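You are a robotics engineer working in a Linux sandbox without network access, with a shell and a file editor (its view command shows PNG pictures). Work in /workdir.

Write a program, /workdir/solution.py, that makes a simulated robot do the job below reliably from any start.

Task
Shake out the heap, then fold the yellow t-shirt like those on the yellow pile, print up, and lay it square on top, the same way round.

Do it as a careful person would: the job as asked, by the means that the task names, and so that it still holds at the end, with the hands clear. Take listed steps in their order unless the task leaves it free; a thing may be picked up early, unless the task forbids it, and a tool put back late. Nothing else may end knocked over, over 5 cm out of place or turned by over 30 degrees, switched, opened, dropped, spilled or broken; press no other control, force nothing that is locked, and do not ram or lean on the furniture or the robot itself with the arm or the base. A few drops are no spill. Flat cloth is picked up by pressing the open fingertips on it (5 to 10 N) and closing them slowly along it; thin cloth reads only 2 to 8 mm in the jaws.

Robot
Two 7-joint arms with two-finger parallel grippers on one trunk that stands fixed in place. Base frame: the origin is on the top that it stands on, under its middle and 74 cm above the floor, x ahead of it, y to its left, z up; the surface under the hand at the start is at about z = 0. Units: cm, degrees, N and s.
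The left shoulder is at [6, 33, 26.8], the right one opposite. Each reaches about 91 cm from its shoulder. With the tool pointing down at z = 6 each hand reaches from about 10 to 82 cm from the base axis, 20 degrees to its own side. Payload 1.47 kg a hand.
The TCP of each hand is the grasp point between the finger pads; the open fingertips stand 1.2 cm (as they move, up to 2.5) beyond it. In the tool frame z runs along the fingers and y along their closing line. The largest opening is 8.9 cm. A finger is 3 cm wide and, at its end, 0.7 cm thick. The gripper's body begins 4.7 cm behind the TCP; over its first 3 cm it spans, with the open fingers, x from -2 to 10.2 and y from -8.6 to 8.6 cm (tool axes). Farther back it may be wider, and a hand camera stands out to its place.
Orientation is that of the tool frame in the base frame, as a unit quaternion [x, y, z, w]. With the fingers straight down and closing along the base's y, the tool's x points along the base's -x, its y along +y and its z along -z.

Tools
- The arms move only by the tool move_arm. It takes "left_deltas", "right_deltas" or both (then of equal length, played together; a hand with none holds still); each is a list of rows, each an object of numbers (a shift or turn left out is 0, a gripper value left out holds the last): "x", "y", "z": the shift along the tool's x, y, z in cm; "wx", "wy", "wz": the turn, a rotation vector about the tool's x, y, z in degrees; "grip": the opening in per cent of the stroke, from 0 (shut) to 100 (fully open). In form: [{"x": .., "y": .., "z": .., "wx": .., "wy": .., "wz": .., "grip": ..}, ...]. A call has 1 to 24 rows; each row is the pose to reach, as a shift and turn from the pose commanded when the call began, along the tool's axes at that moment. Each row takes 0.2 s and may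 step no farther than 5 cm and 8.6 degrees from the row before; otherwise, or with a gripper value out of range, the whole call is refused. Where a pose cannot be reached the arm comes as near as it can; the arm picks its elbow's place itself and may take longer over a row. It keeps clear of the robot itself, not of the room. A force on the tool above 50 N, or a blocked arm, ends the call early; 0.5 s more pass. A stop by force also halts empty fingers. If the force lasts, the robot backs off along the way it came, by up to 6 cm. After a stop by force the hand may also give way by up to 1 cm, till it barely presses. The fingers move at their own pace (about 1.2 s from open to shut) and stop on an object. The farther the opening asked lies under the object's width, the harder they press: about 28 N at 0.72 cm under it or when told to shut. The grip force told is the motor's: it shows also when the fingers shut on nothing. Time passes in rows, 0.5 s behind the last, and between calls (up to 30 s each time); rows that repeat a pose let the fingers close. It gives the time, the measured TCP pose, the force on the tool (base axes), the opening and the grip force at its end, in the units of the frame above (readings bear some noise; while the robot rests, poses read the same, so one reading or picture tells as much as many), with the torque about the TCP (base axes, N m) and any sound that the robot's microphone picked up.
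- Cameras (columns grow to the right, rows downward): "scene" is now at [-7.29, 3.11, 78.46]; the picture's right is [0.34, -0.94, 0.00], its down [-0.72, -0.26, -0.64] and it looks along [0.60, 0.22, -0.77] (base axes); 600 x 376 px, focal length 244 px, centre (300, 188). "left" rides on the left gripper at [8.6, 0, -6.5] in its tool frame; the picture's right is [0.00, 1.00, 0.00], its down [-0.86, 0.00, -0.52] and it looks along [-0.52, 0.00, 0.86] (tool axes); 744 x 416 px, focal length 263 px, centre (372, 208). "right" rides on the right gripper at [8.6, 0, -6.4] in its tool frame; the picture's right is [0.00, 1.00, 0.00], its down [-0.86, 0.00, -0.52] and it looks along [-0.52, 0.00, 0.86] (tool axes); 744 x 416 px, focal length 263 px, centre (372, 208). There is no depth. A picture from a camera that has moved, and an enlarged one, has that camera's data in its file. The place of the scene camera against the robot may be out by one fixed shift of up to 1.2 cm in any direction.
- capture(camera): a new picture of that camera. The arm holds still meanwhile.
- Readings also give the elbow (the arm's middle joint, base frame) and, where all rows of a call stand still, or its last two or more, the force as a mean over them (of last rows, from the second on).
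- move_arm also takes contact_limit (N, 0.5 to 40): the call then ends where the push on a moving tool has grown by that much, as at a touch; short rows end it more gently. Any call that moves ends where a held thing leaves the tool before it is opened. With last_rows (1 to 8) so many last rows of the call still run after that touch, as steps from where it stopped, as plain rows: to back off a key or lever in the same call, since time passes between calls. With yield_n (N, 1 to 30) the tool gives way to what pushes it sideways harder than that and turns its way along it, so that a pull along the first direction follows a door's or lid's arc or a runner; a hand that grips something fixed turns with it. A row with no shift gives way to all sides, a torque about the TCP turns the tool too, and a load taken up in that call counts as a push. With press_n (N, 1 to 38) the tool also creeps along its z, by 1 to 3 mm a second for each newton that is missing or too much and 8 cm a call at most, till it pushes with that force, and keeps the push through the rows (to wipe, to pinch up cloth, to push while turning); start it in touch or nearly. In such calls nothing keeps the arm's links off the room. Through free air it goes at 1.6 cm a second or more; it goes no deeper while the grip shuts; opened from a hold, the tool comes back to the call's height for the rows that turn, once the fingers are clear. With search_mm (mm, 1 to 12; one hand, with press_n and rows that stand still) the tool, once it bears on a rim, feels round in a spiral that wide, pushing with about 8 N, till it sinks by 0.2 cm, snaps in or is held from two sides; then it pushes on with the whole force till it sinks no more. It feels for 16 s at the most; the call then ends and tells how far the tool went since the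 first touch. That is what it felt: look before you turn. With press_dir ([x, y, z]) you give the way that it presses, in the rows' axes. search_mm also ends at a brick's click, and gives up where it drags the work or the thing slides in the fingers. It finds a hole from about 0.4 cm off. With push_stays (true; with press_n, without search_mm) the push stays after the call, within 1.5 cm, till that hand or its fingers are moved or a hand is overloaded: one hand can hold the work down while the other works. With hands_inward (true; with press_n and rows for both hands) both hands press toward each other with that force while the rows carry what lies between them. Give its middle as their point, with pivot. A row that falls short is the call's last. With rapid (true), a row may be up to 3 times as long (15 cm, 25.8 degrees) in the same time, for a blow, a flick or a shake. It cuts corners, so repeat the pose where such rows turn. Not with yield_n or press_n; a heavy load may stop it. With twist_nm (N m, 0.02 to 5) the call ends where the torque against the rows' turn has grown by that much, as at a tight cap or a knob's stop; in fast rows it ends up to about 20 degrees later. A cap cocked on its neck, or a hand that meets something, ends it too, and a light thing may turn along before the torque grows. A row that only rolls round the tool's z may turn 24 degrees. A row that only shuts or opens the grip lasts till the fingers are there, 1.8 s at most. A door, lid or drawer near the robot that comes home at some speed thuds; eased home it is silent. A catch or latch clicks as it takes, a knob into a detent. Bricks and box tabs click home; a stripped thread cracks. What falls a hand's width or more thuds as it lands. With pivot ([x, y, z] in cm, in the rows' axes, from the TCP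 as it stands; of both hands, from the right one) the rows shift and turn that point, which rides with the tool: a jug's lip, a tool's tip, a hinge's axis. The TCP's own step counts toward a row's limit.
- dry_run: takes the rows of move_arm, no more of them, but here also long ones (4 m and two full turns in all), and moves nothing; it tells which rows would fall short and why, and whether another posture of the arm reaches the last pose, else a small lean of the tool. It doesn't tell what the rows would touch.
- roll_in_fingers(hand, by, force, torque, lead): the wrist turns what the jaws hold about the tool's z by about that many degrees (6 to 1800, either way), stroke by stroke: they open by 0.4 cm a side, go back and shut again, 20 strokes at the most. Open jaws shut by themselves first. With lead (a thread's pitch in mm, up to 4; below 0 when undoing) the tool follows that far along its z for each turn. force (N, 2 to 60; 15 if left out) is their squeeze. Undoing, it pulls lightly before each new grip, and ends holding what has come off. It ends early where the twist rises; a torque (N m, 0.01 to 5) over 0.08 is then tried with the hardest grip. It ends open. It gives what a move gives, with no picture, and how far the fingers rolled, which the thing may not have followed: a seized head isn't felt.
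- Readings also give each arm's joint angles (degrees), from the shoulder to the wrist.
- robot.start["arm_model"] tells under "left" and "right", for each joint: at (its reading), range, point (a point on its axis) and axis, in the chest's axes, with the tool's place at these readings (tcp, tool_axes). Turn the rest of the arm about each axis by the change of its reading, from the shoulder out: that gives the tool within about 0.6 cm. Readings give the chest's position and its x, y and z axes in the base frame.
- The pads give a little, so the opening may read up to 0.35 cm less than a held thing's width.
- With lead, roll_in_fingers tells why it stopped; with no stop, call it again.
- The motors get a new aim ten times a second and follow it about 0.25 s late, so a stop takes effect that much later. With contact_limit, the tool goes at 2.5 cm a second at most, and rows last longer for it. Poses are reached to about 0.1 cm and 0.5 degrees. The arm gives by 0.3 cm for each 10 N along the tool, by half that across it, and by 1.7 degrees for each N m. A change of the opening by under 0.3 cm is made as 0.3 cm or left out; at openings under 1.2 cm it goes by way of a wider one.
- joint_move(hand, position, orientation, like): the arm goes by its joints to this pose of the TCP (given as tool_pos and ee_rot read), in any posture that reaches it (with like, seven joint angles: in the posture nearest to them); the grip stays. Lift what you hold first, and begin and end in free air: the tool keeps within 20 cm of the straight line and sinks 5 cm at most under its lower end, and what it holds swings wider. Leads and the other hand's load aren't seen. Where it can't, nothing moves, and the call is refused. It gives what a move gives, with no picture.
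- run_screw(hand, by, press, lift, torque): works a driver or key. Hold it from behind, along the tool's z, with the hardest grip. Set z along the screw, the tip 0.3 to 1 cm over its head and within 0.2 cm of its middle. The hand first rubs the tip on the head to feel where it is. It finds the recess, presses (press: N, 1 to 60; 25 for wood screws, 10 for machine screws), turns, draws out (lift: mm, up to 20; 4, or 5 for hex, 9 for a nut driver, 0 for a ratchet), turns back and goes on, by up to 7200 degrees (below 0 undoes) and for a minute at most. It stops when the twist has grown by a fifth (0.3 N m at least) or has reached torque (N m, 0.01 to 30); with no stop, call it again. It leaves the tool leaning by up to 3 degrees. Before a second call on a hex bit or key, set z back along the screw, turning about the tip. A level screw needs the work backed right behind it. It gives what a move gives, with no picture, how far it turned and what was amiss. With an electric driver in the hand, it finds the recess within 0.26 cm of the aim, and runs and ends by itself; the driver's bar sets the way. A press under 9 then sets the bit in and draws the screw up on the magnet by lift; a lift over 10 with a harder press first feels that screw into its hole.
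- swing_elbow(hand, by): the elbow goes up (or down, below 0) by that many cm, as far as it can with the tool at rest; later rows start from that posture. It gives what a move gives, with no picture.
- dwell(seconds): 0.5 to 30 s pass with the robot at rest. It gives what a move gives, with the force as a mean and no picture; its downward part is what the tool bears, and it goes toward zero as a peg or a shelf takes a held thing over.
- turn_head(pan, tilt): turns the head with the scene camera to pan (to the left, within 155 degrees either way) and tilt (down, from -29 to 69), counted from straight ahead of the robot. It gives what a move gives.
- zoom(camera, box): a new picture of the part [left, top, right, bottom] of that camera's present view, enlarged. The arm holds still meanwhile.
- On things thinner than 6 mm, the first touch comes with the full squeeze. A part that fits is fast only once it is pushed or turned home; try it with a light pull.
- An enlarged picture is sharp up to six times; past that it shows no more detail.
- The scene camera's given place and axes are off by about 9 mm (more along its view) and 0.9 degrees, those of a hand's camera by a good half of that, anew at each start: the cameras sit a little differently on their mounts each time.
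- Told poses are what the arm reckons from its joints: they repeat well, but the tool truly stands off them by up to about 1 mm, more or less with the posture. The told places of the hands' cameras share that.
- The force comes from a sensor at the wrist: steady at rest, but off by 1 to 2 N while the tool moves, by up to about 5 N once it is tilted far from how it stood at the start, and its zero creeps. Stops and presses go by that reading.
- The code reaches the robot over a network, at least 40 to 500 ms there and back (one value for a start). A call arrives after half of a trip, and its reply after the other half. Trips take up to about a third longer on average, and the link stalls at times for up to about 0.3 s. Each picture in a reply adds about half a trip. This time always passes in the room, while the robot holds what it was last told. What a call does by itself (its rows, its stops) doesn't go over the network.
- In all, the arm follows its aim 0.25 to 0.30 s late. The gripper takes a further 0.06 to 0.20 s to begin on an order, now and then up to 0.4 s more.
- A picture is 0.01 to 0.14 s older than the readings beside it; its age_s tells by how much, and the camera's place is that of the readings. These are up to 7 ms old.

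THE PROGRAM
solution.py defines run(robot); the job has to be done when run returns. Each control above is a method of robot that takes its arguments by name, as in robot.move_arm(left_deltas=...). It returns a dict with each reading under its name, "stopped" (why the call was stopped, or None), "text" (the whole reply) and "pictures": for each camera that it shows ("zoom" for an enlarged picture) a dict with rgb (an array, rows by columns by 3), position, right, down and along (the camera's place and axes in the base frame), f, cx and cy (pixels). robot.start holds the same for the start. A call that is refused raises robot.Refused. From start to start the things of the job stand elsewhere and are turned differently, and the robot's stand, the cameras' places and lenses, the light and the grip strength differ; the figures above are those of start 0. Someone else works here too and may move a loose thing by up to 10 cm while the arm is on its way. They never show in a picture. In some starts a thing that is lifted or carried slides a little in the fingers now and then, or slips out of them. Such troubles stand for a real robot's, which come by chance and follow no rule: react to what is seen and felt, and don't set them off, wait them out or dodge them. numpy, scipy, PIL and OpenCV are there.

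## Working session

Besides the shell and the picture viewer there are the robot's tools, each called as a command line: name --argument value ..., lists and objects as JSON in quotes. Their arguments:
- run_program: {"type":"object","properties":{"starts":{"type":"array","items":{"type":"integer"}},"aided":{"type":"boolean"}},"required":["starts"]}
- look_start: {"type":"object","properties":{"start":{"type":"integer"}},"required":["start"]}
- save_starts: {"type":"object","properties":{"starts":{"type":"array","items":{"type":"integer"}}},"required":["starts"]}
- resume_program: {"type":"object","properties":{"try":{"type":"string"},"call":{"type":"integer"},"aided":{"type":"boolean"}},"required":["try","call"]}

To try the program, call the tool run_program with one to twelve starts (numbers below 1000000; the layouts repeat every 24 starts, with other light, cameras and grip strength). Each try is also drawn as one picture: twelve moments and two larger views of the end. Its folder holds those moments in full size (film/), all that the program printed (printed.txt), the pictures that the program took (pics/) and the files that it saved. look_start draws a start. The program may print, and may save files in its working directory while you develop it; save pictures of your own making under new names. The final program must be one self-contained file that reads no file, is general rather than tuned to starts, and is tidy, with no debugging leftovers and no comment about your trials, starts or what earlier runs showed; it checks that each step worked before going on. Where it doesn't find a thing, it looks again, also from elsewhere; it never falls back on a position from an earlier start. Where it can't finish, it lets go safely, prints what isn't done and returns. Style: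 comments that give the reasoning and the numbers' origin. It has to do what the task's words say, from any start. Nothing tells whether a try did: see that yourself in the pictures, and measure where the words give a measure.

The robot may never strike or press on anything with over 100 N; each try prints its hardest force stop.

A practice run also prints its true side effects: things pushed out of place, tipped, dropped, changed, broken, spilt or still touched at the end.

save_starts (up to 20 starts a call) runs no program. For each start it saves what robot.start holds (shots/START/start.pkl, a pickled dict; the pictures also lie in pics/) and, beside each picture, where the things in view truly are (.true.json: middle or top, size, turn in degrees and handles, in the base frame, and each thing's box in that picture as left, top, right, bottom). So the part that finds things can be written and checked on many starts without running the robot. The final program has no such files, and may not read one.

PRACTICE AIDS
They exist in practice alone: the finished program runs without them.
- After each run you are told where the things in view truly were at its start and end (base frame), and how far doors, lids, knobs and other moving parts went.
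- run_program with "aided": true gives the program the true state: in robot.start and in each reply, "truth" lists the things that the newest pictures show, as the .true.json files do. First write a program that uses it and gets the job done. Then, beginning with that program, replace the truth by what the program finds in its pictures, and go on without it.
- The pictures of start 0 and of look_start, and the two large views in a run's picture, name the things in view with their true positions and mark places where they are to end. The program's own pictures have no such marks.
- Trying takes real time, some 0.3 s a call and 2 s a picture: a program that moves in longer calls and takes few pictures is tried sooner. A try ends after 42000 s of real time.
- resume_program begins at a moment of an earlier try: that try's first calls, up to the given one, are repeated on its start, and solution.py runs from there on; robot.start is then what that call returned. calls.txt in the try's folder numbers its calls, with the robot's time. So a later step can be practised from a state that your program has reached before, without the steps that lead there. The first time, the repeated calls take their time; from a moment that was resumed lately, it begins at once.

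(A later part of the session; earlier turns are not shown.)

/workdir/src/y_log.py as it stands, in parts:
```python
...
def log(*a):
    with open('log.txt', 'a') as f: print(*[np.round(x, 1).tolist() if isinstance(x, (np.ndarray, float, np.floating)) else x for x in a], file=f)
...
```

```bash
cd /workdir; grep -E "^room|^layout" runs/016_start13/log.txt; cat work/t47.py; cat work/t19.py; for s in 0 1 3 4 5 8 12 13 15 17 20 22; do echo == $s; grep -E "^layout|EXPERIMENT|measure_packet \[|RESULT|experiment failed" runs/016_start$s/log.txt | cut -c1-230; done
```

```text
layout 13 ((8.0, 7.6), 8.0, 'T eight L45 slow,T scoop L65 slow,T flat L0 slow,P eight L65 slow,B')
room 0.0 [-22.0, -73.0] [58.0, 47.0]
"""rows of top views per start, labelled with the experiment"""
exec(open('/workdir/work/view.py').read())
r=int(sys.argv[1]); K=int(os.environ.get('K',7)); rows=[]; NMAX=int(os.environ.get('N',8))
for s in sys.argv[2:]:
    d=f'/workdir/runs/{r:03d}_start{s}'; lab={}; cur='half'
    for l in open(d+'/log.txt'):
        if l.startswith('EXPERIMENT'): cur=' '.join(l.split()[2:])
        if l.startswith('>> respread'): cur='respread'
        m=re.match(r'\[(\d+)\] pic',l)
        if m: lab[int(m.group(1))]=cur
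    ims={}
    for f in sorted(glob.glob(d+'/p*.pkl')):
        if re.search(r'(across-meas|after-meas|respread-meas|end)-look_right',f):
            p=load(f); t=p['truth'].get('yellow t-shirt'); piles=p['truth'].get('folded yellow t-shirt')
            if not t: continue
            t=t[0]; c=np.array(t['centre'][:2]); n=np.array(t['neck'][:2]); z=2.0
            if not ims: ang=heading(n-c)
            fr=Frame(c,ang)
            if piles and norm(np.array(piles[0]['centre'][:2])-c)<10: fr=Frame(piles[0]['centre'][:2],piles[0]['yaw']+90); z=6
            g=at_height(fr.world(lattice(np.arange(17,-17,-1/K),np.arange(-16,16,1/K))[...,::-1]),z)
            im=np.dstack([sample(p,bgr(p)[...,k],g,0) for k in range(3)]); im=np.clip(im*215/max(np.percentile(im[...,2],97),1),0,255).astype(np.uint8)
            if z>3: cv2.rectangle(im,(int(K*(16-9.45)),int(K*(17-11.45))),(int(K*(16+9.45)),int(K*(17+11.45))),(255,0,0),1)
            cv2.putText(im,f'{s}:{lab.get(p["call"])}',(2,12),0,0.45,(0,0,255),1); cv2.putText(im,f'z{t["top_z"]} c{p["call"]}',(2,im.shape[0]-4),0,0.45,(0,0,255),1)
            if ims and p['call']-max(ims)<=3: ims.pop(max(ims))
            ims[p['call']]=im
    L=list(ims.values())[:NMAX]
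    if L: rows.append(np.hstack(L+[np.zeros_like(L[0])]*(NMAX-len(L))))
cv2.imwrite('work/a.png',np.vstack(rows))
"""pictures of one start from the first fold on; args: run start [regex]"""
exec(open('/workdir/work/view.py').read())
r=int(sys.argv[1]); ims=[];L=[]; pat=sys.argv[2]
for s in sys.argv[3:]:
    d=f'/workdir/runs/{r:03d}_start{s}'
    for f in sorted(glob.glob(d+'/p*.pkl')):
        if re.search(pat,os.path.basename(f)):
            p=load(f); ims.append(cv2.resize(bgr(p),(int(os.environ.get('W',480)),int(int(os.environ.get('W',480))*0.625)),interpolation=cv2.INTER_AREA)); L.append(f'{s}:{p["call"]} '+os.path.basename(f)[5:-4])
print(len(ims)); sheet(ims,'work/a.png',int(os.environ.get('N',4)),None,L)
== 0
layout 0 ((8.6, 7.6), 3.0, 'P eight L45 slow,B,T scoop L45 slow,T flat L65 low,T small late slow')
<< measure_packet [34.3, -37.6] 1.6 17.0 21.1 0.9 print [-0.4, -4.3] widths [16.2, 16.4, 16.6, 16.6, 16.9, 16.9] top 6.5 cpu 0.1
<< measure_packet [34.4, -37.7] 1.5 17.0 21.2 0.9 print [-0.2, -4.6] widths [16.2, 16.2, 16.6, 16.9, 17.1, 16.9] top 3.7 cpu 0.1
<< measure_packet [51.2, 7.3] 17.9 19.6 23.5 0.8 print [0.8, -3.3] widths [15.6, 14.5, 13.8, 18.2, 19.1, 19.5] top 4.4 cpu 0.1
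EXPERIMENT 0 P eight L45 slow
RESULT corners [[-10.6, 7.5], [-5.3, -11.2], [8.5, -4.8], [10.1, 11.1]] own [[0.4, 7.8], [1.4, 7.8], [8.9, 10.6], [2.6, 5.5]] neck [-2.1, 9.6] top 8.9 pile err [-0.6, 0.3] 0.5
EXPERIMENT 1 B flat L65 slow
<< measure_packet [53.0, 8.3] 20.3 21.2 20.8 0.8 print [0.7, -5.2] widths [10.3, 13.3, 16.9, 18.8, 20.6, 21.6] top 4.6 cpu 0.1
<< measure_packet [53.0, 8.3] 18.3 21.2 20.8 0.8 print [0.9, -5.1] widths [12.2, 14.5, 17.0, 19.1, 20.4, 21.5] top 4.6 cpu 0.1
EXPERIMENT 2 T scoop L45 slow
<< measure_packet [52.2, 8.8] 26.2 22.0 20.9 0.7 print [0.9, -5.4] widths [9.3, 13.8, 17.3, 19.6, 21.3, 22.4] top 4.6 cpu 0.1
<< measure_packet [52.2, 8.9] 24.8 21.9 20.9 0.8 print [1.2, -5.4] widths [10.5, 14.8, 17.2, 19.5, 21.3, 22.2] top 4.6 cpu 0.1
EXPERIMENT 3 T flat L65 low
<< measure_packet [52.2, 9.3] 26.3 20.2 19.7 0.8 print [0.9, -5.9] widths [8.3, 13.8, 16.3, 18.6, 19.1, 20.3] top 5.6 cpu 0.1
<< measure_packet [52.4, 11.0] 34.6 21.9 20.1 0.7 print [0.8, -6.3] widths [8.4, 8.6, 17.6, 19.5, 21.0, 22.1] top 5.3 cpu 0.1
EXPERIMENT 4 T small late slow
experiment failed the right arm fell short
== 1
layout 1 ((8.6, 7.6), 8.0, 'P eight L65 slow,B,T slant L45 fast,T small L65 slow,T deep L65 slow')
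<< measure_packet [-32.6, -38.4] -58.8 18.4 21.3 0.9 print [-0.3, -3.9] widths [17.2, 17.3, 17.6, 17.9, 18.2, 18.2] top 6.5 cpu 0.3
<< measure_packet [-32.6, -38.4] -58.5 18.6 21.4 0.9 print [-0.3, -4.0] widths [17.3, 17.2, 17.8, 18.2, 18.5, 18.7] top 2.6 cpu 0.3
<< measure_packet [49.5, 7.0] 28.2 22.0 23.4 0.7 print [0.6, -4.7] widths [10.1, 14.8, 19.2, 20.2, 21.0, 22.1] top 4.6 cpu 0.1
EXPERIMENT 0 P eight L65 slow
RESULT corners [[-7.0, -8.7], [6.6, -11.7], [10.7, 7.3], [-9.5, 8.2]] own [[-3.1, 9.0], [2.0, 7.6], [4.0, 2.5], [2.8, 5.2]] neck [1.7, 8.8] top 8.4 pile err [0.7, -1.2] 0.5
EXPERIMENT 1 B flat L65 slow
<< measure_packet [50.3, 7.5] 33.3 22.3 21.2 0.7 print [0.7, -6.5] widths [9.1, 13.0, 17.6, 20.2, 22.0, 22.7] top 5.8 cpu 0.1
<< measure_packet [50.3, 7.5] 33.7 22.3 21.3 0.7 print [0.4, -6.6] widths [9.2, 13.2, 17.5, 20.1, 21.8, 22.6] top 5.8 cpu 0.1
EXPERIMENT 2 T slant L45 fast
<< measure_packet [50.0, 6.6] 32.4 25.3 21.9 0.7 print [1.2, -7.4] widths [10.1, 14.5, 19.0, 23.1, 24.9, 25.4] top 5.3 cpu 0.1
<< measure_packet [50.0, 6.6] 31.6 25.3 21.8 0.7 print [1.4, -7.5] widths [10.3, 14.5, 19.1, 23.1, 24.8, 25.4] top 5.3 cpu 0.1
EXPERIMENT 3 T small L65 slow
<< measure_packet [52.1, 9.6] 76.7 21.9 24.6 0.7 print [-6.2, -11.5] widths [19.7, 19.8, 19.7, 17.6, 13.8, 11.1] top 5.5 cpu 0.1
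== 3
layout 3 ((9.2, 7.2), 4.6, 'T slant L65 slow,T deep L45 fast,T eight L0 slow,P scoop L45 slow,B')
<< measure_packet [-27.4, -44.5] -25.1 17.7 21.3 0.9 print [-0.3, -3.7] widths [16.4, 16.9, 17.2, 17.5, 17.5, 17.6] top 6.5 cpu 0.3
<< measure_packet [-27.5, -44.5] -25.1 17.8 21.3 0.9 print [-0.5, -3.8] widths [17.0, 16.8, 17.6, 17.7, 17.6, 17.9] top 3.5 cpu 0.3
<< measure_packet [34.5, 1.4] -83.9 21.4 22.3 0.9 print [0.9, -3.1] widths [18.5, 19.0, 19.8, 20.5, 21.3, 20.3] top 4.2 cpu 0.1
EXPERIMENT 0 T slant L65 slow
<< measure_packet [34.6, 1.0] -83.2 18.1 22.1 0.9 print [0.8, -3.4] widths [18.0, 18.0, 18.1, 17.7, 17.8, 17.8] top 5.1 cpu 0.4
<< measure_packet [34.6, 1.1] -82.6 20.8 22.0 0.9 print [1.1, -3.6] widths [18.3, 18.8, 19.1, 19.0, 19.6, 20.6] top 4.2 cpu 0.1
EXPERIMENT 1 T deep L45 fast
<< measure_packet [34.1, 0.5] -87.3 20.3 21.5 0.9 print [1.1, -4.3] widths [18.0, 17.9, 18.4, 18.7, 18.9, 20.2] top 4.8 cpu 1.4
<< measure_packet [34.1, 1.2] -88.2 22.4 20.9 0.9 print [1.3, -3.7] widths [18.9, 19.4, 19.9, 20.5, 21.4, 22.2] top 4.1 cpu 0.1
EXPERIMENT 2 T eight L0 slow
<< measure_packet [33.3, 1.2] -80.5 23.1 22.0 0.8 print [0.4, -4.6] widths [16.6, 18.0, 18.9, 20.1, 21.2, 23.1] top 4.1 cpu 0.1
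EXPERIMENT 3 P scoop L45 slow
experiment failed there is no room for the arms there
<< measure_packet [33.3, 1.2] -80.6 23.1 22.0 0.8 print [0.1, -4.5] widths [16.6, 18.3, 18.8, 20.1, 21.4, 23.1] top 4.1 cpu 0.1
EXPERIMENT 4 P eight L45 slow
RESULT corners [[-9.3, 11.6], [-8.6, -4.7], [6.5, -10.3], [12.4, 6.0]] own [[-6.8, 12.5], [2.0, 8.3], [3.8, 2.6], [-5.2, 7.8]] neck [5.7, 9.9] top 8.4 pile err [0.6, -0.4] 0.9
== 4
layout 4 ((8.0, 7.6), 3.0, 'P flat late slow,B,T scoop L65 slow,T eight L45 low,T slant L80 slow')
<< measure_packet [-19.3, -39.6] -44.4 18.3 20.9 0.9 print [-0.4, -3.8] widths [16.7, 16.8, 17.5, 17.8, 18.1, 18.5] top 6.5 cpu 0.3
<< measure_packet [-19.3, -39.6] -44.4 18.4 21.0 0.9 print [-0.3, -3.9] widths [16.9, 16.8, 17.4, 17.7, 18.3, 18.2] top 3.4 cpu 0.4
<< measure_packet [36.9, -4.9] -99.6 21.2 21.6 0.8 print [-1.5, -3.4] widths [17.1, 17.8, 18.6, 19.0, 20.4, 21.2] top 4.2 cpu 0.1
EXPERIMENT 0 P flat late slow
RESULT corners [[-9.2, 6.2], [3.1, -10.0], [14.8, 2.9], [4.8, 13.2]] own [[3.2, 4.0], [5.3, 6.3], [9.8, 5.8], [-5.8, -0.5]] neck [5.9, 10.7] top 9.7 pile err [0.8, -0.1] -0.4
EXPERIMENT 1 B flat L65 slow
<< measure_packet [34.9, -11.0] -65.1 20.1 22.8 0.8 print [-2.7, -7.4] widths [17.2, 19.9, 16.9, 18.0, 17.5, 14.0] top 5.5 cpu 0.4
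<< measure_packet [38.5, -10.7] -32.6 20.9 27.7 0.8 print [-5.1, -5.8] widths [16.4, 19.5, 20.2, 20.8, 19.1, 16.5] top 6.3 cpu 0.1
EXPERIMENT 2 T scoop L65 slow
<< measure_packet [37.5, -10.2] -144.2 30.2 18.2 0.7 print [0.2, -3.6] widths [28.8, 29.3, 28.8, 26.0, 21.8, 16.9] top 6.8 cpu 0.2
<< measure_packet [37.6, -10.2] -144.0 30.1 18.1 0.7 print [-0.0, -3.3] widths [28.8, 29.2, 29.0, 26.1, 22.3, 17.1] top 6.8 cpu 0.2
EXPERIMENT 3 T eight L45 low
== 5
layout 5 ((8.3, 8.3), 4.6, 'P scoop L45 slow,B,T eight L65 fast,T deep L45 slow,T slant late slow')
<< measure_packet [32.7, -60.4] 16.1 18.5 21.3 0.9 print [-0.3, -4.3] widths [16.8, 17.1, 17.6, 17.9, 18.1, 18.4] top 6.5 cpu 0.1
<< measure_packet [32.9, -60.4] 16.1 18.5 21.4 0.9 print [-0.3, -4.4] widths [16.8, 17.3, 17.7, 17.9, 18.1, 18.6] top 2.8 cpu 0.1
<< measure_packet [29.4, 5.7] -167.7 23.0 22.8 0.8 print [-0.7, -2.6] widths [17.6, 18.8, 20.3, 21.9, 22.7, 18.3] top 4.0 cpu 0.1
EXPERIMENT 0 P scoop L45 slow
RESULT corners [[-10.8, 10.0], [-6.9, -8.3], [6.9, -6.0], [6.2, 11.8]] own [[-3.5, 8.2], [5.3, 2.9], [-4.5, 5.9], [2.1, 4.3]] neck [-2.4, 11.6] top 9.5 pile err [0.1, 0.3] 0.1
EXPERIMENT 1 B flat L65 slow
<< measure_packet [28.4, 4.4] -159.6 19.1 21.7 0.7 print [-1.5, -3.3] widths [11.4, 13.0, 15.0, 16.4, 17.9, 19.1] top 5.5 cpu 0.1
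<< measure_packet [27.1, 3.7] -158.1 20.9 22.0 0.7 print [-1.4, -4.5] widths [12.4, 14.2, 16.2, 18.4, 20.0, 20.9] top 5.0 cpu 0.1
EXPERIMENT 2 T eight L65 fast
<< measure_packet [29.1, 5.6] 188.1 19.8 23.0 0.7 print [-0.6, -5.2] widths [9.8, 13.5, 15.7, 16.9, 18.7, 20.2] top 5.6 cpu 0.1
<< measure_packet [29.3, 5.5] 189.1 20.7 22.4 0.7 print [-1.2, -5.1] widths [11.6, 14.5, 16.5, 18.0, 20.2, 20.7] top 4.8 cpu 0.1
EXPERIMENT 3 T deep L45 slow
<< measure_packet [29.7, 5.7] 189.6 21.0 22.3 0.7 print [-0.8, -5.9] widths [11.4, 14.2, 16.2, 17.9, 20.4, 21.7] top 5.6 cpu 0.1
<< measure_packet [30.0, 5.7] 183.5 21.9 21.5 0.7 print [-0.4, -5.8] widths [11.6, 15.9, 17.6, 19.7, 21.6, 19.6] top 5.0 cpu 0.1
EXPERIMENT 4 T slant late slow
<< measure_packet [28.5, 5.3] 188.4 21.3 21.9 0.7 print [1.0, -7.0] widths [11.6, 14.9, 17.1, 19.2, 21.2, 17.3] top 6.1 cpu 0.1
== 8
layout 8 ((8.6, 7.6), 3.0, 'T small L45 slow,T eight L80 slow,T scoop L45 low,P eight L45 slow,B')
<< measure_packet [-19.9, -39.4] -29.1 17.7 21.2 0.9 print [-0.4, -3.8] widths [16.7, 17.0, 17.2, 17.5, 17.6, 17.9] top 6.5 cpu 0.3
<< measure_packet [-19.7, -39.3] -29.9 18.0 21.2 0.9 print [-0.4, -3.9] widths [16.8, 17.2, 17.4, 17.7, 17.6, 18.0] top 3.7 cpu 0.4
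<< measure_packet [44.7, 12.8] 7.5 22.4 21.4 0.7 print [0.6, -5.4] widths [11.0, 13.7, 13.2, 20.6, 21.4, 22.6] top 4.2 cpu 0.1
EXPERIMENT 0 T small L45 slow
<< measure_packet [49.1, 11.4] -47.9 23.5 21.5 0.8 print [6.4, -7.6] widths [23.1, 23.1, 23.0, 21.7, 16.9, 12.6] top 7.5 cpu 0.1
<< measure_packet [49.2, 8.8] -72.9 25.1 24.6 0.7 print [6.6, -5.6] widths [20.7, 19.7, 21.6, 21.2, 18.2, 14.3] top 6.3 cpu 0.1
EXPERIMENT 1 T eight L80 slow
== 12
layout 12 ((8.6, 7.6), 4.6, 'P slant L45 low,B,T eight L80 slow,T scoop late fast,T flat L45 slow')
<< measure_packet [-23.7, -35.6] -36.2 18.2 21.4 0.9 print [-0.4, -3.8] widths [17.0, 17.2, 17.9, 18.1, 17.9, 18.3] top 6.5 cpu 0.3
<< measure_packet [-23.7, -35.6] -36.5 18.2 21.4 0.9 print [-0.2, -3.8] widths [17.0, 17.1, 17.6, 18.2, 18.1, 18.1] top 3.9 cpu 0.3
<< measure_packet [45.5, 6.1] 11.4 23.2 25.5 0.8 print [-0.5, -3.3] widths [16.6, 18.1, 20.4, 22.0, 22.0, 23.0] top 3.6 cpu 0.1
EXPERIMENT 0 P slant L45 low
RESULT corners [[-10.7, 9.0], [-8.3, -8.5], [4.7, -10.4], [10.5, 7.4]] own [[-1.5, 6.6], [5.9, 5.6], [-0.3, 4.3], [0.7, 5.7]] neck [1.4, 9.7] top 9.1 pile err [-0.7, -0.8] 0.5
EXPERIMENT 1 B flat L65 slow
<< measure_packet [46.9, 5.5] 1.8 22.5 23.6 0.7 print [1.6, -5.6] widths [13.1, 15.7, 17.7, 19.8, 21.4, 22.0] top 4.8 cpu 0.1
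<< measure_packet [48.7, 6.4] 63.7 23.6 25.3 0.7 print [-5.5, -6.4] widths [22.3, 22.8, 23.7, 19.7, 15.2, 9.7] top 4.5 cpu 0.1
EXPERIMENT 2 T eight L80 slow
<< measure_packet [48.9, 8.4] 29.3 20.1 29.5 0.8 print [-4.0, -7.9] widths [15.8, 19.8, 19.0, 18.4, 14.9, 11.0] top 4.9 cpu 0.1
<< measure_packet [47.2, 10.3] 57.4 22.0 32.9 0.7 print [-6.0, -5.6] widths [13.4, 20.2, 21.8, 20.3, 19.8, 15.8] top 4.4 cpu 0.1
EXPERIMENT 3 T scoop late fast
<< measure_packet [49.6, 8.7] 47.3 18.3 28.9 0.8 print [-2.1, -5.8] widths [9.5, 15.0, 18.1, 17.2, 16.9, 16.3] top 7.9 cpu 0.1
== 13
layout 13 ((8.0, 7.6), 8.0, 'T eight L45 slow,T scoop L65 slow,T flat L0 slow,P eight L65 slow,B')
<< measure_packet [19.2, -55.8] -9.2 17.8 20.9 0.9 print [-0.4, -4.1] widths [16.4, 16.7, 17.1, 17.5, 17.6, 17.8] top 6.5 cpu 0.1
<< measure_packet [19.5, -55.8] -9.3 17.6 21.0 0.9 print [-0.2, -4.2] widths [16.2, 16.7, 16.9, 17.4, 17.5, 17.6] top 3.2 cpu 0.3
<< measure_packet [35.9, 16.8] 64.8 21.8 22.4 0.8 print [-1.8, -4.2] widths [14.8, 18.1, 19.5, 20.8, 21.5, 19.1] top 3.4 cpu 1.4
EXPERIMENT 0 T eight L45 slow
<< measure_packet [36.1, 18.0] 61.0 17.7 21.6 0.9 print [-0.5, -4.5] widths [12.2, 15.7, 16.2, 16.8, 17.3, 17.6] top 4.1 cpu 1.4
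EXPERIMENT 1 T scoop L65 slow
<< measure_packet [36.0, 17.2] 63.3 17.7 22.2 0.9 print [-0.2, -5.0] widths [11.2, 16.0, 16.8, 17.1, 17.4, 17.7] top 4.1 cpu 1.3
EXPERIMENT 2 T flat L0 slow
experiment failed there is no room for the arms there
<< measure_packet [36.0, 17.2] 63.1 17.8 22.2 0.9 print [-0.2, -5.0] widths [14.0, 16.0, 16.6, 16.9, 17.5, 17.8] top 4.1 cpu 1.3
EXPERIMENT 3 P eight L65 slow
RESULT corners [[-5.8, -9.3], [8.3, -7.3], [7.3, 10.6], [-6.0, 11.6]] own [[-4.1, 12.0], [0.7, 11.7], [6.4, 3.0], [4.3, 4.7]] neck [-2.7, 9.8] top 8.7 pile err [0.3, 0.6] 0.7
EXPERIMENT 4 B flat L65 slow
experiment failed a move was stopped: stopped (right hand): the force on the tool passed its limit at 264 N (the readings are from after the stop); the commanded pose is now the measured one
== 15
layout 15 ((8.0, 7.2), 3.0, 'T eight late slow,T flat L45 fast,T slant L65 slow,P deep L65 slow,B')
<< measure_packet [-28.1, -40.7] -75.8 18.5 21.1 0.9 print [-0.3, -4.2] widths [16.9, 17.1, 17.5, 17.9, 18.2, 18.3] top 6.5 cpu 0.3
<< measure_packet [-28.2, -40.7] -76.0 18.6 21.1 0.9 print [-0.5, -4.1] widths [16.9, 17.0, 17.5, 18.2, 18.3, 18.6] top 2.9 cpu 0.4
<< measure_packet [30.1, -6.0] -86.1 19.6 22.9 0.9 print [1.4, -2.7] widths [16.0, 17.2, 18.4, 19.2, 19.2, 19.0] top 4.4 cpu 0.1
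EXPERIMENT 0 T eight late slow
<< measure_packet [29.9, -6.3] -88.2 19.8 21.9 0.9 print [1.1, -3.4] widths [16.5, 17.3, 18.1, 18.7, 19.4, 19.7] top 4.4 cpu 0.4
EXPERIMENT 1 T flat L45 fast
<< measure_packet [30.2, -6.0] -95.8 19.6 21.7 0.8 print [2.3, -3.9] widths [13.1, 15.2, 16.7, 18.0, 19.0, 19.4] top 4.8 cpu 0.4
<< measure_packet [28.9, -6.1] -100.4 24.6 21.4 0.8 print [1.3, -4.4] widths [15.7, 18.1, 20.5, 22.3, 22.9, 23.1] top 4.6 cpu 0.1
EXPERIMENT 2 T slant L65 slow
<< measure_packet [31.3, -6.4] -87.5 21.5 21.8 0.8 print [2.4, -5.5] widths [12.9, 14.9, 16.8, 18.7, 19.9, 20.5] top 6.0 cpu 0.4
<< measure_packet [31.7, -6.7] -89.7 25.8 21.5 0.7 print [2.4, -5.5] widths [13.4, 15.7, 18.4, 20.5, 22.0, 20.9] top 5.4 cpu 0.1
EXPERIMENT 3 P deep L65 slow
RESULT corners [[-3.7, -11.5], [14.3, 10.1], [10.5, 12.9], [-10.7, 4.0]] own [[-2.1, 8.2], [8.7, 10.9], [12.1, 10.7], [-1.4, 5.6]] neck [-1.4, 9.5] top 9.3 pile err [0.3, -0.6] 0.0
== 17
layout 17 ((9.2, 7.2), 3.0, 'P slant L65 slow,B,T flat L45 slow,T eight late low,T scoop L80 slow')
<< measure_packet [14.8, -61.0] -13.6 18.5 21.6 0.9 print [-0.3, -4.4] widths [17.1, 17.2, 17.6, 18.1, 18.3, 18.3] top 6.5 cpu 0.1
<< measure_packet [14.8, -61.1] -13.1 18.4 21.7 0.9 print [-0.3, -4.2] widths [17.1, 17.6, 17.8, 18.1, 18.4, 18.6] top 4.1 cpu 0.3
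<< measure_packet [37.4, -10.2] -56.2 23.2 22.4 0.8 print [0.7, -4.6] widths [18.0, 19.3, 20.2, 21.5, 22.6, 23.2] top 4.3 cpu 0.1
EXPERIMENT 0 P slant L65 slow
RESULT corners [[-7.4, -4.8], [6.1, -10.0], [10.5, 7.7], [-12.4, 7.7]] own [[-3.8, 11.0], [3.2, 8.4], [1.9, 4.1], [-6.1, 9.6]] neck [0.6, 10.7] top 10.4 pile err [-0.2, 0.4] 0.9
EXPERIMENT 1 B flat L65 slow
<< measure_packet [39.7, -11.9] -4.3 21.3 25.7 0.7 print [-5.0, -8.1] widths [19.3, 19.3, 20.1, 18.0, 14.1, 12.4] top 5.7 cpu 0.1
<< measure_packet [39.4, -8.5] 29.6 21.8 32.1 0.7 print [-5.7, -4.5] widths [13.9, 19.4, 20.6, 20.5, 18.9, 15.0] top 4.6 cpu 0.1
EXPERIMENT 2 T flat L45 slow
<< measure_packet [41.0, -12.3] -71.7 25.8 21.8 0.7 print [1.2, -4.4] widths [22.2, 24.0, 23.8, 19.4, 19.6, 17.7] top 7.7 cpu 0.4
== 20
layout 20 ((8.6, 7.6), 3.0, 'T scoop L45 slow,T eight late slow,T deep L65 slow,P flat L45 slow,B')
<< measure_packet [24.2, -55.9] -8.6 17.7 21.2 0.9 print [-0.4, -4.2] widths [16.4, 17.1, 17.4, 17.6, 17.7, 17.7] top 6.5 cpu 0.1
<< measure_packet [24.2, -55.9] -8.7 17.8 21.3 0.9 print [-0.3, -4.3] widths [16.3, 16.9, 17.3, 17.3, 17.9, 17.6] top 3.4 cpu 0.3
<< measure_packet [47.3, 3.3] 73.8 21.6 22.5 0.8 print [0.2, -4.5] widths [16.2, 17.1, 17.4, 19.3, 20.8, 21.2] top 4.8 cpu 0.1
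EXPERIMENT 0 T scoop L45 slow
experiment failed there is no room for the arms there
<< measure_packet [46.6, -0.2] 73.1 20.4 23.4 0.8 print [0.2, -4.3] widths [15.4, 16.4, 17.1, 18.2, 20.0, 20.3] top 4.6 cpu 0.1
<< measure_packet [47.4, -0.1] 70.1 23.9 22.3 0.8 print [0.3, -4.6] widths [15.8, 17.8, 19.3, 21.1, 22.6, 23.8] top 3.6 cpu 0.1
EXPERIMENT 1 T eight late slow
<< measure_packet [47.7, 2.5] 65.7 23.4 22.1 0.8 print [0.4, -4.9] widths [16.3, 17.8, 18.9, 20.4, 21.9, 23.3] top 3.9 cpu 0.1
EXPERIMENT 2 T deep L65 slow
<< measure_packet [48.4, 3.3] 68.2 22.6 21.3 0.8 print [0.2, -5.3] widths [16.2, 17.5, 18.5, 19.9, 21.3, 22.4] top 4.0 cpu 0.1
EXPERIMENT 3 P flat L45 slow
RESULT corners [[-12.6, 0.5], [2.3, -10.9], [13.8, 4.8], [5.5, 10.9]] own [[-3.9, 8.4], [3.6, 10.3], [2.1, 5.3], [-6.9, 5.2]] neck [3.5, 8.9] top 9.6 pile err [0.0, -0.2] -0.7
== 22
layout 22 ((8.3, 8.3), 3.0, 'T flat L65 slow,T slant L45 low,T small L45 slow,P slant L65 fast,B')
<< measure_packet [32.2, -58.8] -24.0 18.3 22.3 0.9 print [0.0, -4.7] widths [17.1, 17.3, 17.7, 18.3, 18.0, 18.3] top 6.5 cpu 0.1
<< measure_packet [32.2, -58.8] -24.2 18.4 22.4 0.9 print [-0.0, -4.7] widths [17.1, 17.1, 17.8, 18.1, 18.2, 18.4] top 2.8 cpu 0.1
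<< measure_packet [42.8, -4.3] -59.7 22.9 24.6 0.9 print [-0.9, -3.3] widths [18.2, 19.5, 20.6, 21.4, 22.3, 21.4] top 4.1 cpu 0.1
EXPERIMENT 0 T flat L65 slow
```

```bash
cd /workdir; N=6 python3 work/t47.py 16 0 1 3 4 5 8; cp work/a.png work/b.png; N=6 python3 work/t47.py 16 12 13 15 17 20 22
```

```text
(no output)
```

View /workdir/work/b.png

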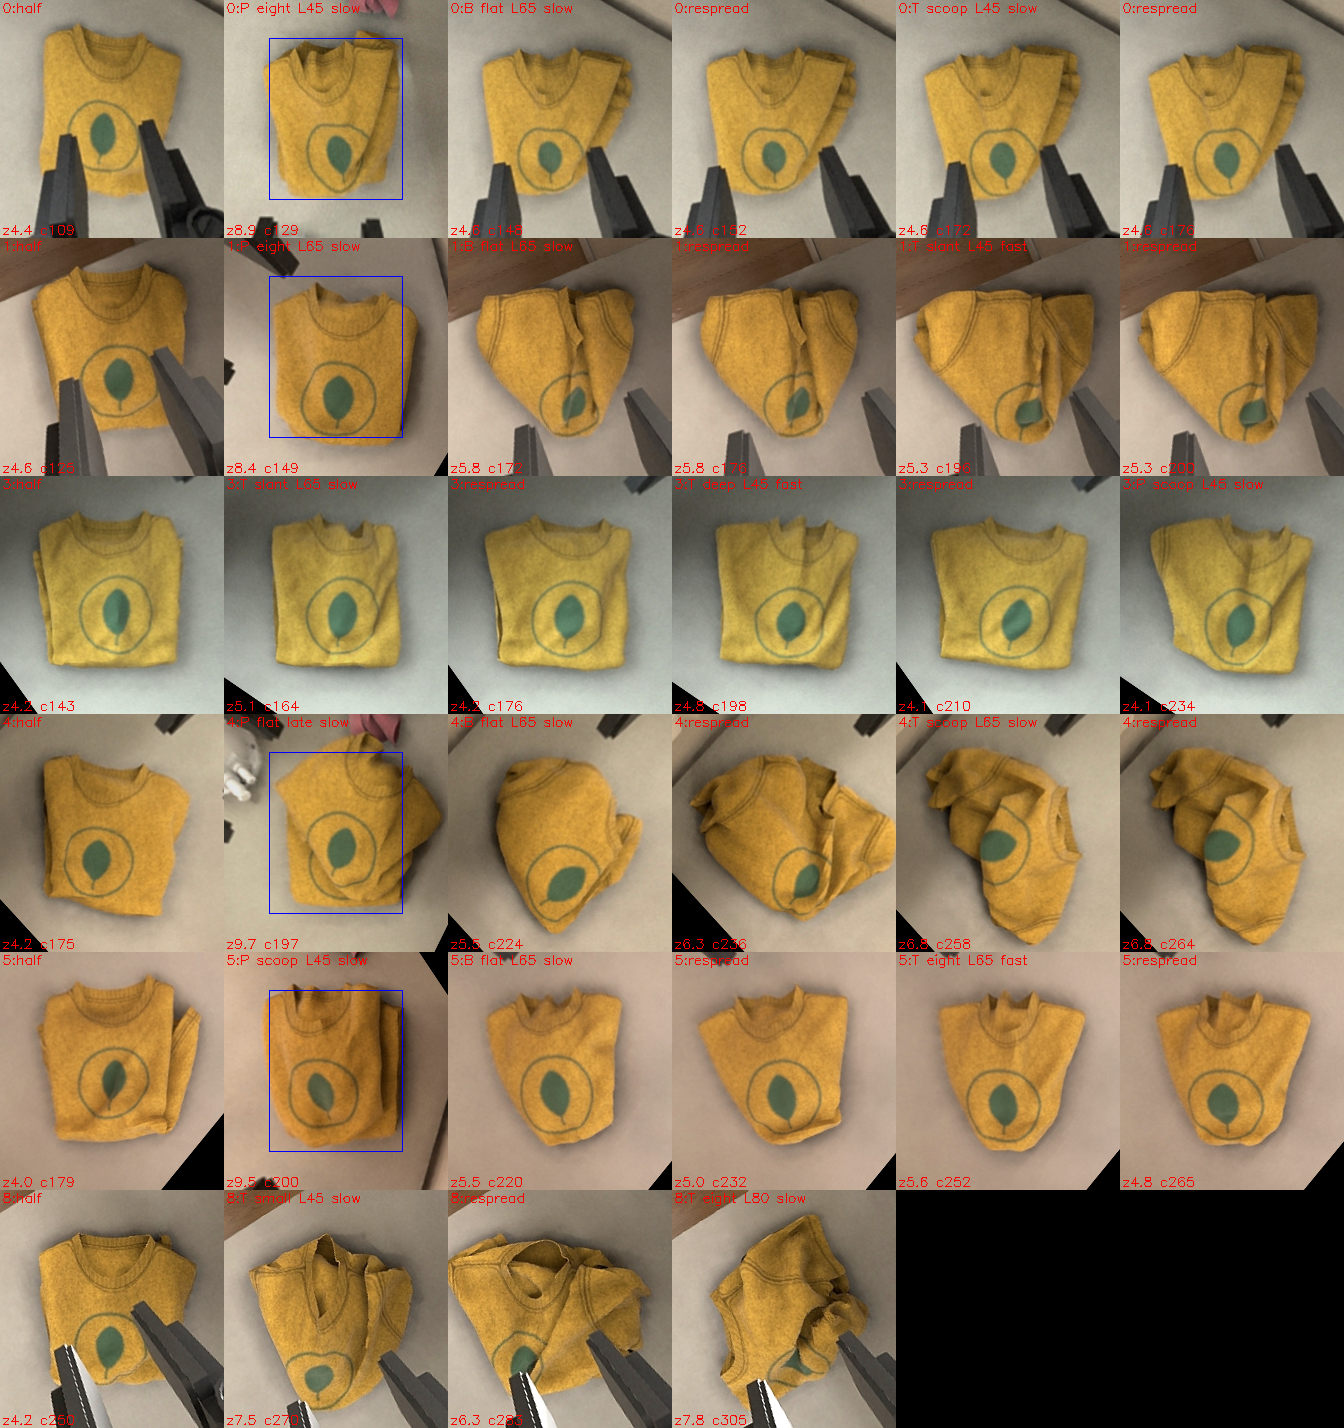

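View /workdir/work/a.png

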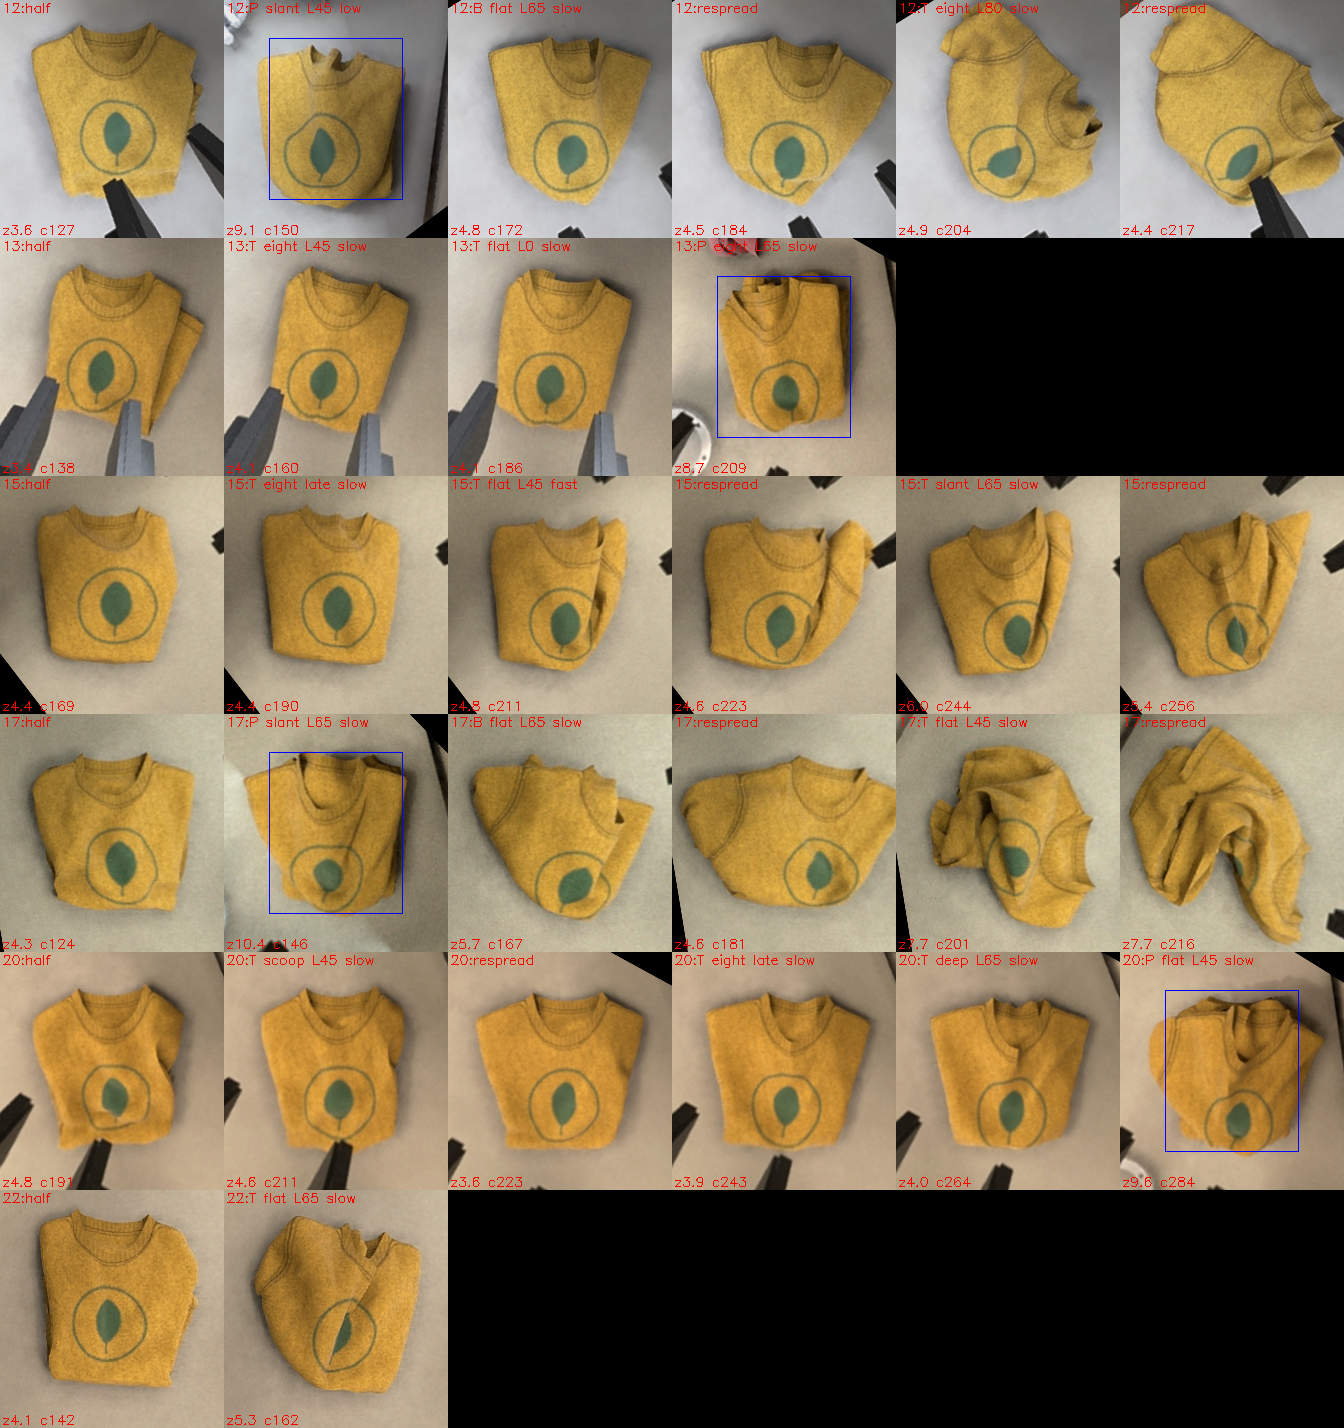

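```bash
cd /workdir; cat > work/t48.py <<'E'
import re,sys
r=int(sys.argv[1])
for s in sys.argv[2:]:
    cur=None; ws=[]
    for l in open(f'runs/{r:03d}_start{s}/log.txt'):
        if l.startswith('EXPERIMENT') or l.startswith('>> respread') or l.startswith('>> fold_across'):
            if cur: print(s,cur,' | '.join(ws))
            cur=l.strip()[:30]; ws=[]
        elif cur and ' w ' in l:
            m=re.findall(r'([LR]) \d+ \[([^\]]*)\] w ([\d.]+) F \[([^\]]*)\]',l)
            for h,p,w,f in m:
                if float(w)<2.2: ws.append(f"{h}{w}@{p.split(',')[2].strip()}")
    print(s,cur,' | '.join(ws))
E
python3 work/t48.py 16 0 1 3 4 5 8 12 13 15 17 20 22 | grep -v respread | cut -c1-170; W=330 N=6 python3 work/t19.py 16 '(gripped_right|lifted_right|lifted_zoom)' 3 13 15 | tail -1
```

```text
0 >> fold_across L0.5@3.2 | R0.4@2.8 | L0.4@23.2 | R0.4@23.2 | L0.4@4.5 | R0.4@4.5
0 EXPERIMENT 0 P eight L45 slow R1.0@3.2 | R0.8@28.2 | R0.8@28.5 | R0.8@27.6 | R0.8@7.8
0 EXPERIMENT 1 B flat L65 slow R0.8@7.3 | R0.7@28.3 | R0.7@28.3 | R0.7@23.5 | R0.6@3.2
0 EXPERIMENT 2 T scoop L45 slow R0.9@2.6 | R0.8@28.6 | R0.8@29.0 | R0.8@23.9 | R0.8@3.3
0 EXPERIMENT 3 T flat L65 low R0.6@3.5 | R0.6@28.2 | R0.6@28.6 | R0.6@23.6 | R0.6@3.1
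0 EXPERIMENT 4 T small late slow R0.5@3.1 | R0.5@27.6 | R0.5@27.8
1 >> fold_across L0.5@3.0 | R0.6@3.1 | L0.4@23.3 | R0.4@22.9 | L0.4@4.4 | R0.4@4.4
1 EXPERIMENT 0 P eight L65 slow R0.7@3.0 | R0.6@28.4 | R0.6@55.9 | R0.6@55.0 | R0.6@31.3 | R0.6@28.1 | R0.6@27.0 | R0.6@7.3
1 EXPERIMENT 1 B flat L65 slow R0.4@7.3 | R0.3@28.4 | R0.3@39.6 | R0.3@35.9 | R0.3@29.1 | R0.3@28.7 | R0.3@23.6 | R0.3@3.2
1 EXPERIMENT 2 T slant L45 fast R0.4@3.0 | R0.4@28.9 | R0.4@29.1 | R0.4@24.0 | R0.4@3.2
1 EXPERIMENT 3 T small L65 slow R0.4@3.2 | R0.3@29.1 | R0.3@29.5 | R0.3@24.4 | R0.3@3.2
3 >> fold_across L0.4@3.0 | R0.5@3.0 | L0.4@23.1 | R0.4@23.0 | L0.4@4.5 | R0.4@4.5
3 EXPERIMENT 0 T slant L65 slow R0.7@2.7 | R0.6@28.7 | R0.6@28.4 | R0.6@23.3 | R0.6@3.8
3 EXPERIMENT 1 T deep L45 fast R0.8@3.2 | R0.6@26.4 | R0.6@27.0 | R0.6@22.0 | R0.6@3.3
3 EXPERIMENT 2 T eight L0 slow R0.6@2.9 | R0.6@29.1 | R0.6@29.6 | R0.6@24.4 | R0.6@4.2
3 EXPERIMENT 3 P scoop L45 slow 
3 EXPERIMENT 4 P eight L45 slow R0.8@3.1 | R0.7@28.4 | R0.7@57.7 | R0.6@51.0 | R0.6@28.9 | R0.6@27.8 | R0.6@7.3
4 >> fold_across L0.4@3.2 | R0.6@3.1 | L0.4@23.9 | R0.6@23.7 | L0.4@4.4 | R0.6@4.6
4 EXPERIMENT 0 P flat late slow R0.4@3.2 | R0.4@29.5 | R0.3@43.8 | R0.3@37.0 | R0.3@29.9 | R0.3@27.9 | R0.3@7.1
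4 EXPERIMENT 1 B flat L65 slow R0.2@7.1 | R0.2@28.4 | R0.2@39.4 | R0.2@36.2 | R0.2@31.4 | R0.2@28.7 | R0.2@23.6 | R0.2@3.3
4 EXPERIMENT 2 T scoop L65 slow R0.5@2.4 | R0.4@28.0 | R0.4@28.3 | R0.4@23.3 | R0.4@3.6
4 EXPERIMENT 3 T eight L45 low R0.4@3.7 | R0.3@28.4 | R0.3@28.8 | R0.3@23.7 | R0.3@3.3
5 >> fold_across L0.6@3.2 | R0.4@3.1 | L0.6@24.5 | R0.4@24.5 | L0.6@4.4 | R0.4@4.4
5 EXPERIMENT 0 P scoop L45 slow R0.5@2.6 | R0.6@28.7 | R0.5@29.0 | R0.5@28.0 | R0.5@7.4
5 EXPERIMENT 1 B flat L65 slow R0.3@7.2 | R0.3@28.5 | R0.2@28.6 | R0.2@23.7 | R0.2@3.7
5 EXPERIMENT 2 T eight L65 fast R0.7@3.5 | R0.6@27.7 | R0.6@28.0 | R0.6@22.9 | R0.6@3.3
5 EXPERIMENT 3 T deep L45 slow R0.8@3.5 | R0.7@26.7 | R0.7@27.0 | R0.7@22.0 | R0.7@3.2
5 EXPERIMENT 4 T slant late slow R0.7@3.2 | R0.6@29.5 | R0.6@29.8 | R0.6@23.6 | R0.6@3.0
8 >> fold_across L0.6@2.9 | R0.6@2.9 | L0.5@25.1 | R0.5@24.8 | L0.5@4.4 | R0.4@4.5
8 EXPERIMENT 0 T small L45 slow R0.5@2.9 | R0.3@29.9 | R0.3@30.3 | R0.3@25.3 | R0.3@3.2
8 EXPERIMENT 1 T eight L80 slow R0.2@2.9 | R0.2@28.5 | R0.2@27.4 | R0.2@22.3 | R0.2@3.1
12 >> fold_across L0.6@3.1 | R0.5@3.0 | L0.6@23.5 | R0.4@23.2 | L0.6@4.4 | R0.4@4.4
12 EXPERIMENT 0 P slant L45 low R0.8@2.7 | R0.7@28.5 | R0.6@33.9 | R0.6@37.0 | R0.6@29.1 | R0.6@28.1 | R0.6@7.4
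12 EXPERIMENT 1 B flat L65 slow R0.7@7.4 | R0.6@28.4 | R0.5@40.9 | R0.5@34.0 | R0.5@27.4 | R0.5@28.7 | R0.5@23.6 | R0.5@3.2
12 EXPERIMENT 2 T eight L80 slow R0.8@3.4 | R0.7@27.6 | R0.7@27.5 | R0.7@22.3 | R0.7@3.0
12 EXPERIMENT 3 T scoop late fast R0.4@2.5 | R0.4@29.0 | R0.4@29.8 | R0.4@24.2 | R0.4@4.0
13 >> fold_across L0.6@3.0 | R0.5@3.2 | L0.5@23.9 | R0.5@23.9 | L0.5@3.8 | R0.5@4.1
13 EXPERIMENT 0 T eight L45 slow R0.7@3.1 | R0.6@28.3 | R0.6@28.8 | R0.6@23.6 | R0.6@3.2
13 EXPERIMENT 1 T scoop L65 slow R0.7@2.6 | R0.7@27.5 | R0.7@28.3 | R0.7@23.2 | R0.7@3.2
13 EXPERIMENT 2 T flat L0 slow 
13 EXPERIMENT 3 P eight L65 slow R0.8@3.1 | R0.7@27.7 | R0.7@40.9 | R0.7@28.1 | R0.7@27.0 | R0.7@7.2
13 EXPERIMENT 4 B flat L65 slow R0.3@7.4 | R0.2@28.6 | R0.2@62.0 | R0.2@59.4
15 >> fold_across L0.4@3.1 | R0.5@3.1 | L0.4@23.1 | R0.5@23.1 | L0.4@4.4 | R0.5@4.5
15 EXPERIMENT 0 T eight late slow R0.7@2.9 | R0.6@29.1 | R0.6@29.6 | R0.6@23.4 | R0.6@3.2
15 EXPERIMENT 1 T flat L45 fast R0.5@3.0 | R0.4@29.2 | R0.4@29.4 | R0.4@24.3 | R0.4@3.2
15 EXPERIMENT 2 T slant L65 slow R0.6@2.8 | R0.5@27.7 | R0.5@28.4 | R0.5@23.4 | R0.5@3.2
15 EXPERIMENT 3 P deep L65 slow R1.0@3.0 | R0.8@25.7 | R0.8@49.4 | R0.8@56.2 | R0.8@26.2 | R0.8@26.4 | R0.8@25.4 | R0.8@7.3
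17 >> fold_across L0.4@3.0 | R0.6@2.9 | L0.4@23.6 | R0.6@24.0 | L0.4@4.4 | R0.6@4.3
17 EXPERIMENT 0 P slant L65 slow R0.7@2.8 | R0.6@28.1 | R0.6@43.3 | R0.6@28.4 | R0.6@27.5 | R0.6@7.3
17 EXPERIMENT 1 B flat L65 slow R0.4@7.3 | R0.4@30.0 | R0.4@34.9 | R0.4@38.4 | R0.4@28.7 | R0.4@23.6 | R0.4@3.2
17 EXPERIMENT 2 T flat L45 slow R0.5@3.1 | R0.4@29.0 | R0.4@29.3 | R0.4@24.2 | R0.4@3.2
20 >> fold_across L0.6@3.2 | R0.5@3.0 | L0.6@24.2 | R0.4@24.1 | L0.6@4.4 | R0.4@4.5
20 EXPERIMENT 0 T scoop L45 slow R0.6@2.5 | R0.6@28.6 | R0.6@29.1 | R0.6@23.9 | R0.6@3.5
20 EXPERIMENT 1 T eight late slow R0.8@3.0 | R0.7@29.1 | R0.7@29.7 | R0.6@24.1 | R0.6@4.0
20 EXPERIMENT 2 T deep L65 slow R0.8@3.1 | R0.7@25.8 | R0.7@39.3 | R0.7@26.4 | R0.7@21.2 | R0.7@3.2
20 EXPERIMENT 3 P flat L45 slow R0.6@3.2 | R0.5@29.0 | R0.4@29.5 | R0.4@28.4 | R0.4@7.4
22 >> fold_across L0.5@3.1 | R0.6@3.2 | L0.4@23.0 | R0.6@23.0 | L0.4@4.4 | R0.6@4.5
22 EXPERIMENT 0 T flat L65 slow R0.6@3.2 | R0.5@28.3 | R0.5@28.7 | R0.5@23.6 | R0.5@3.2
36
```

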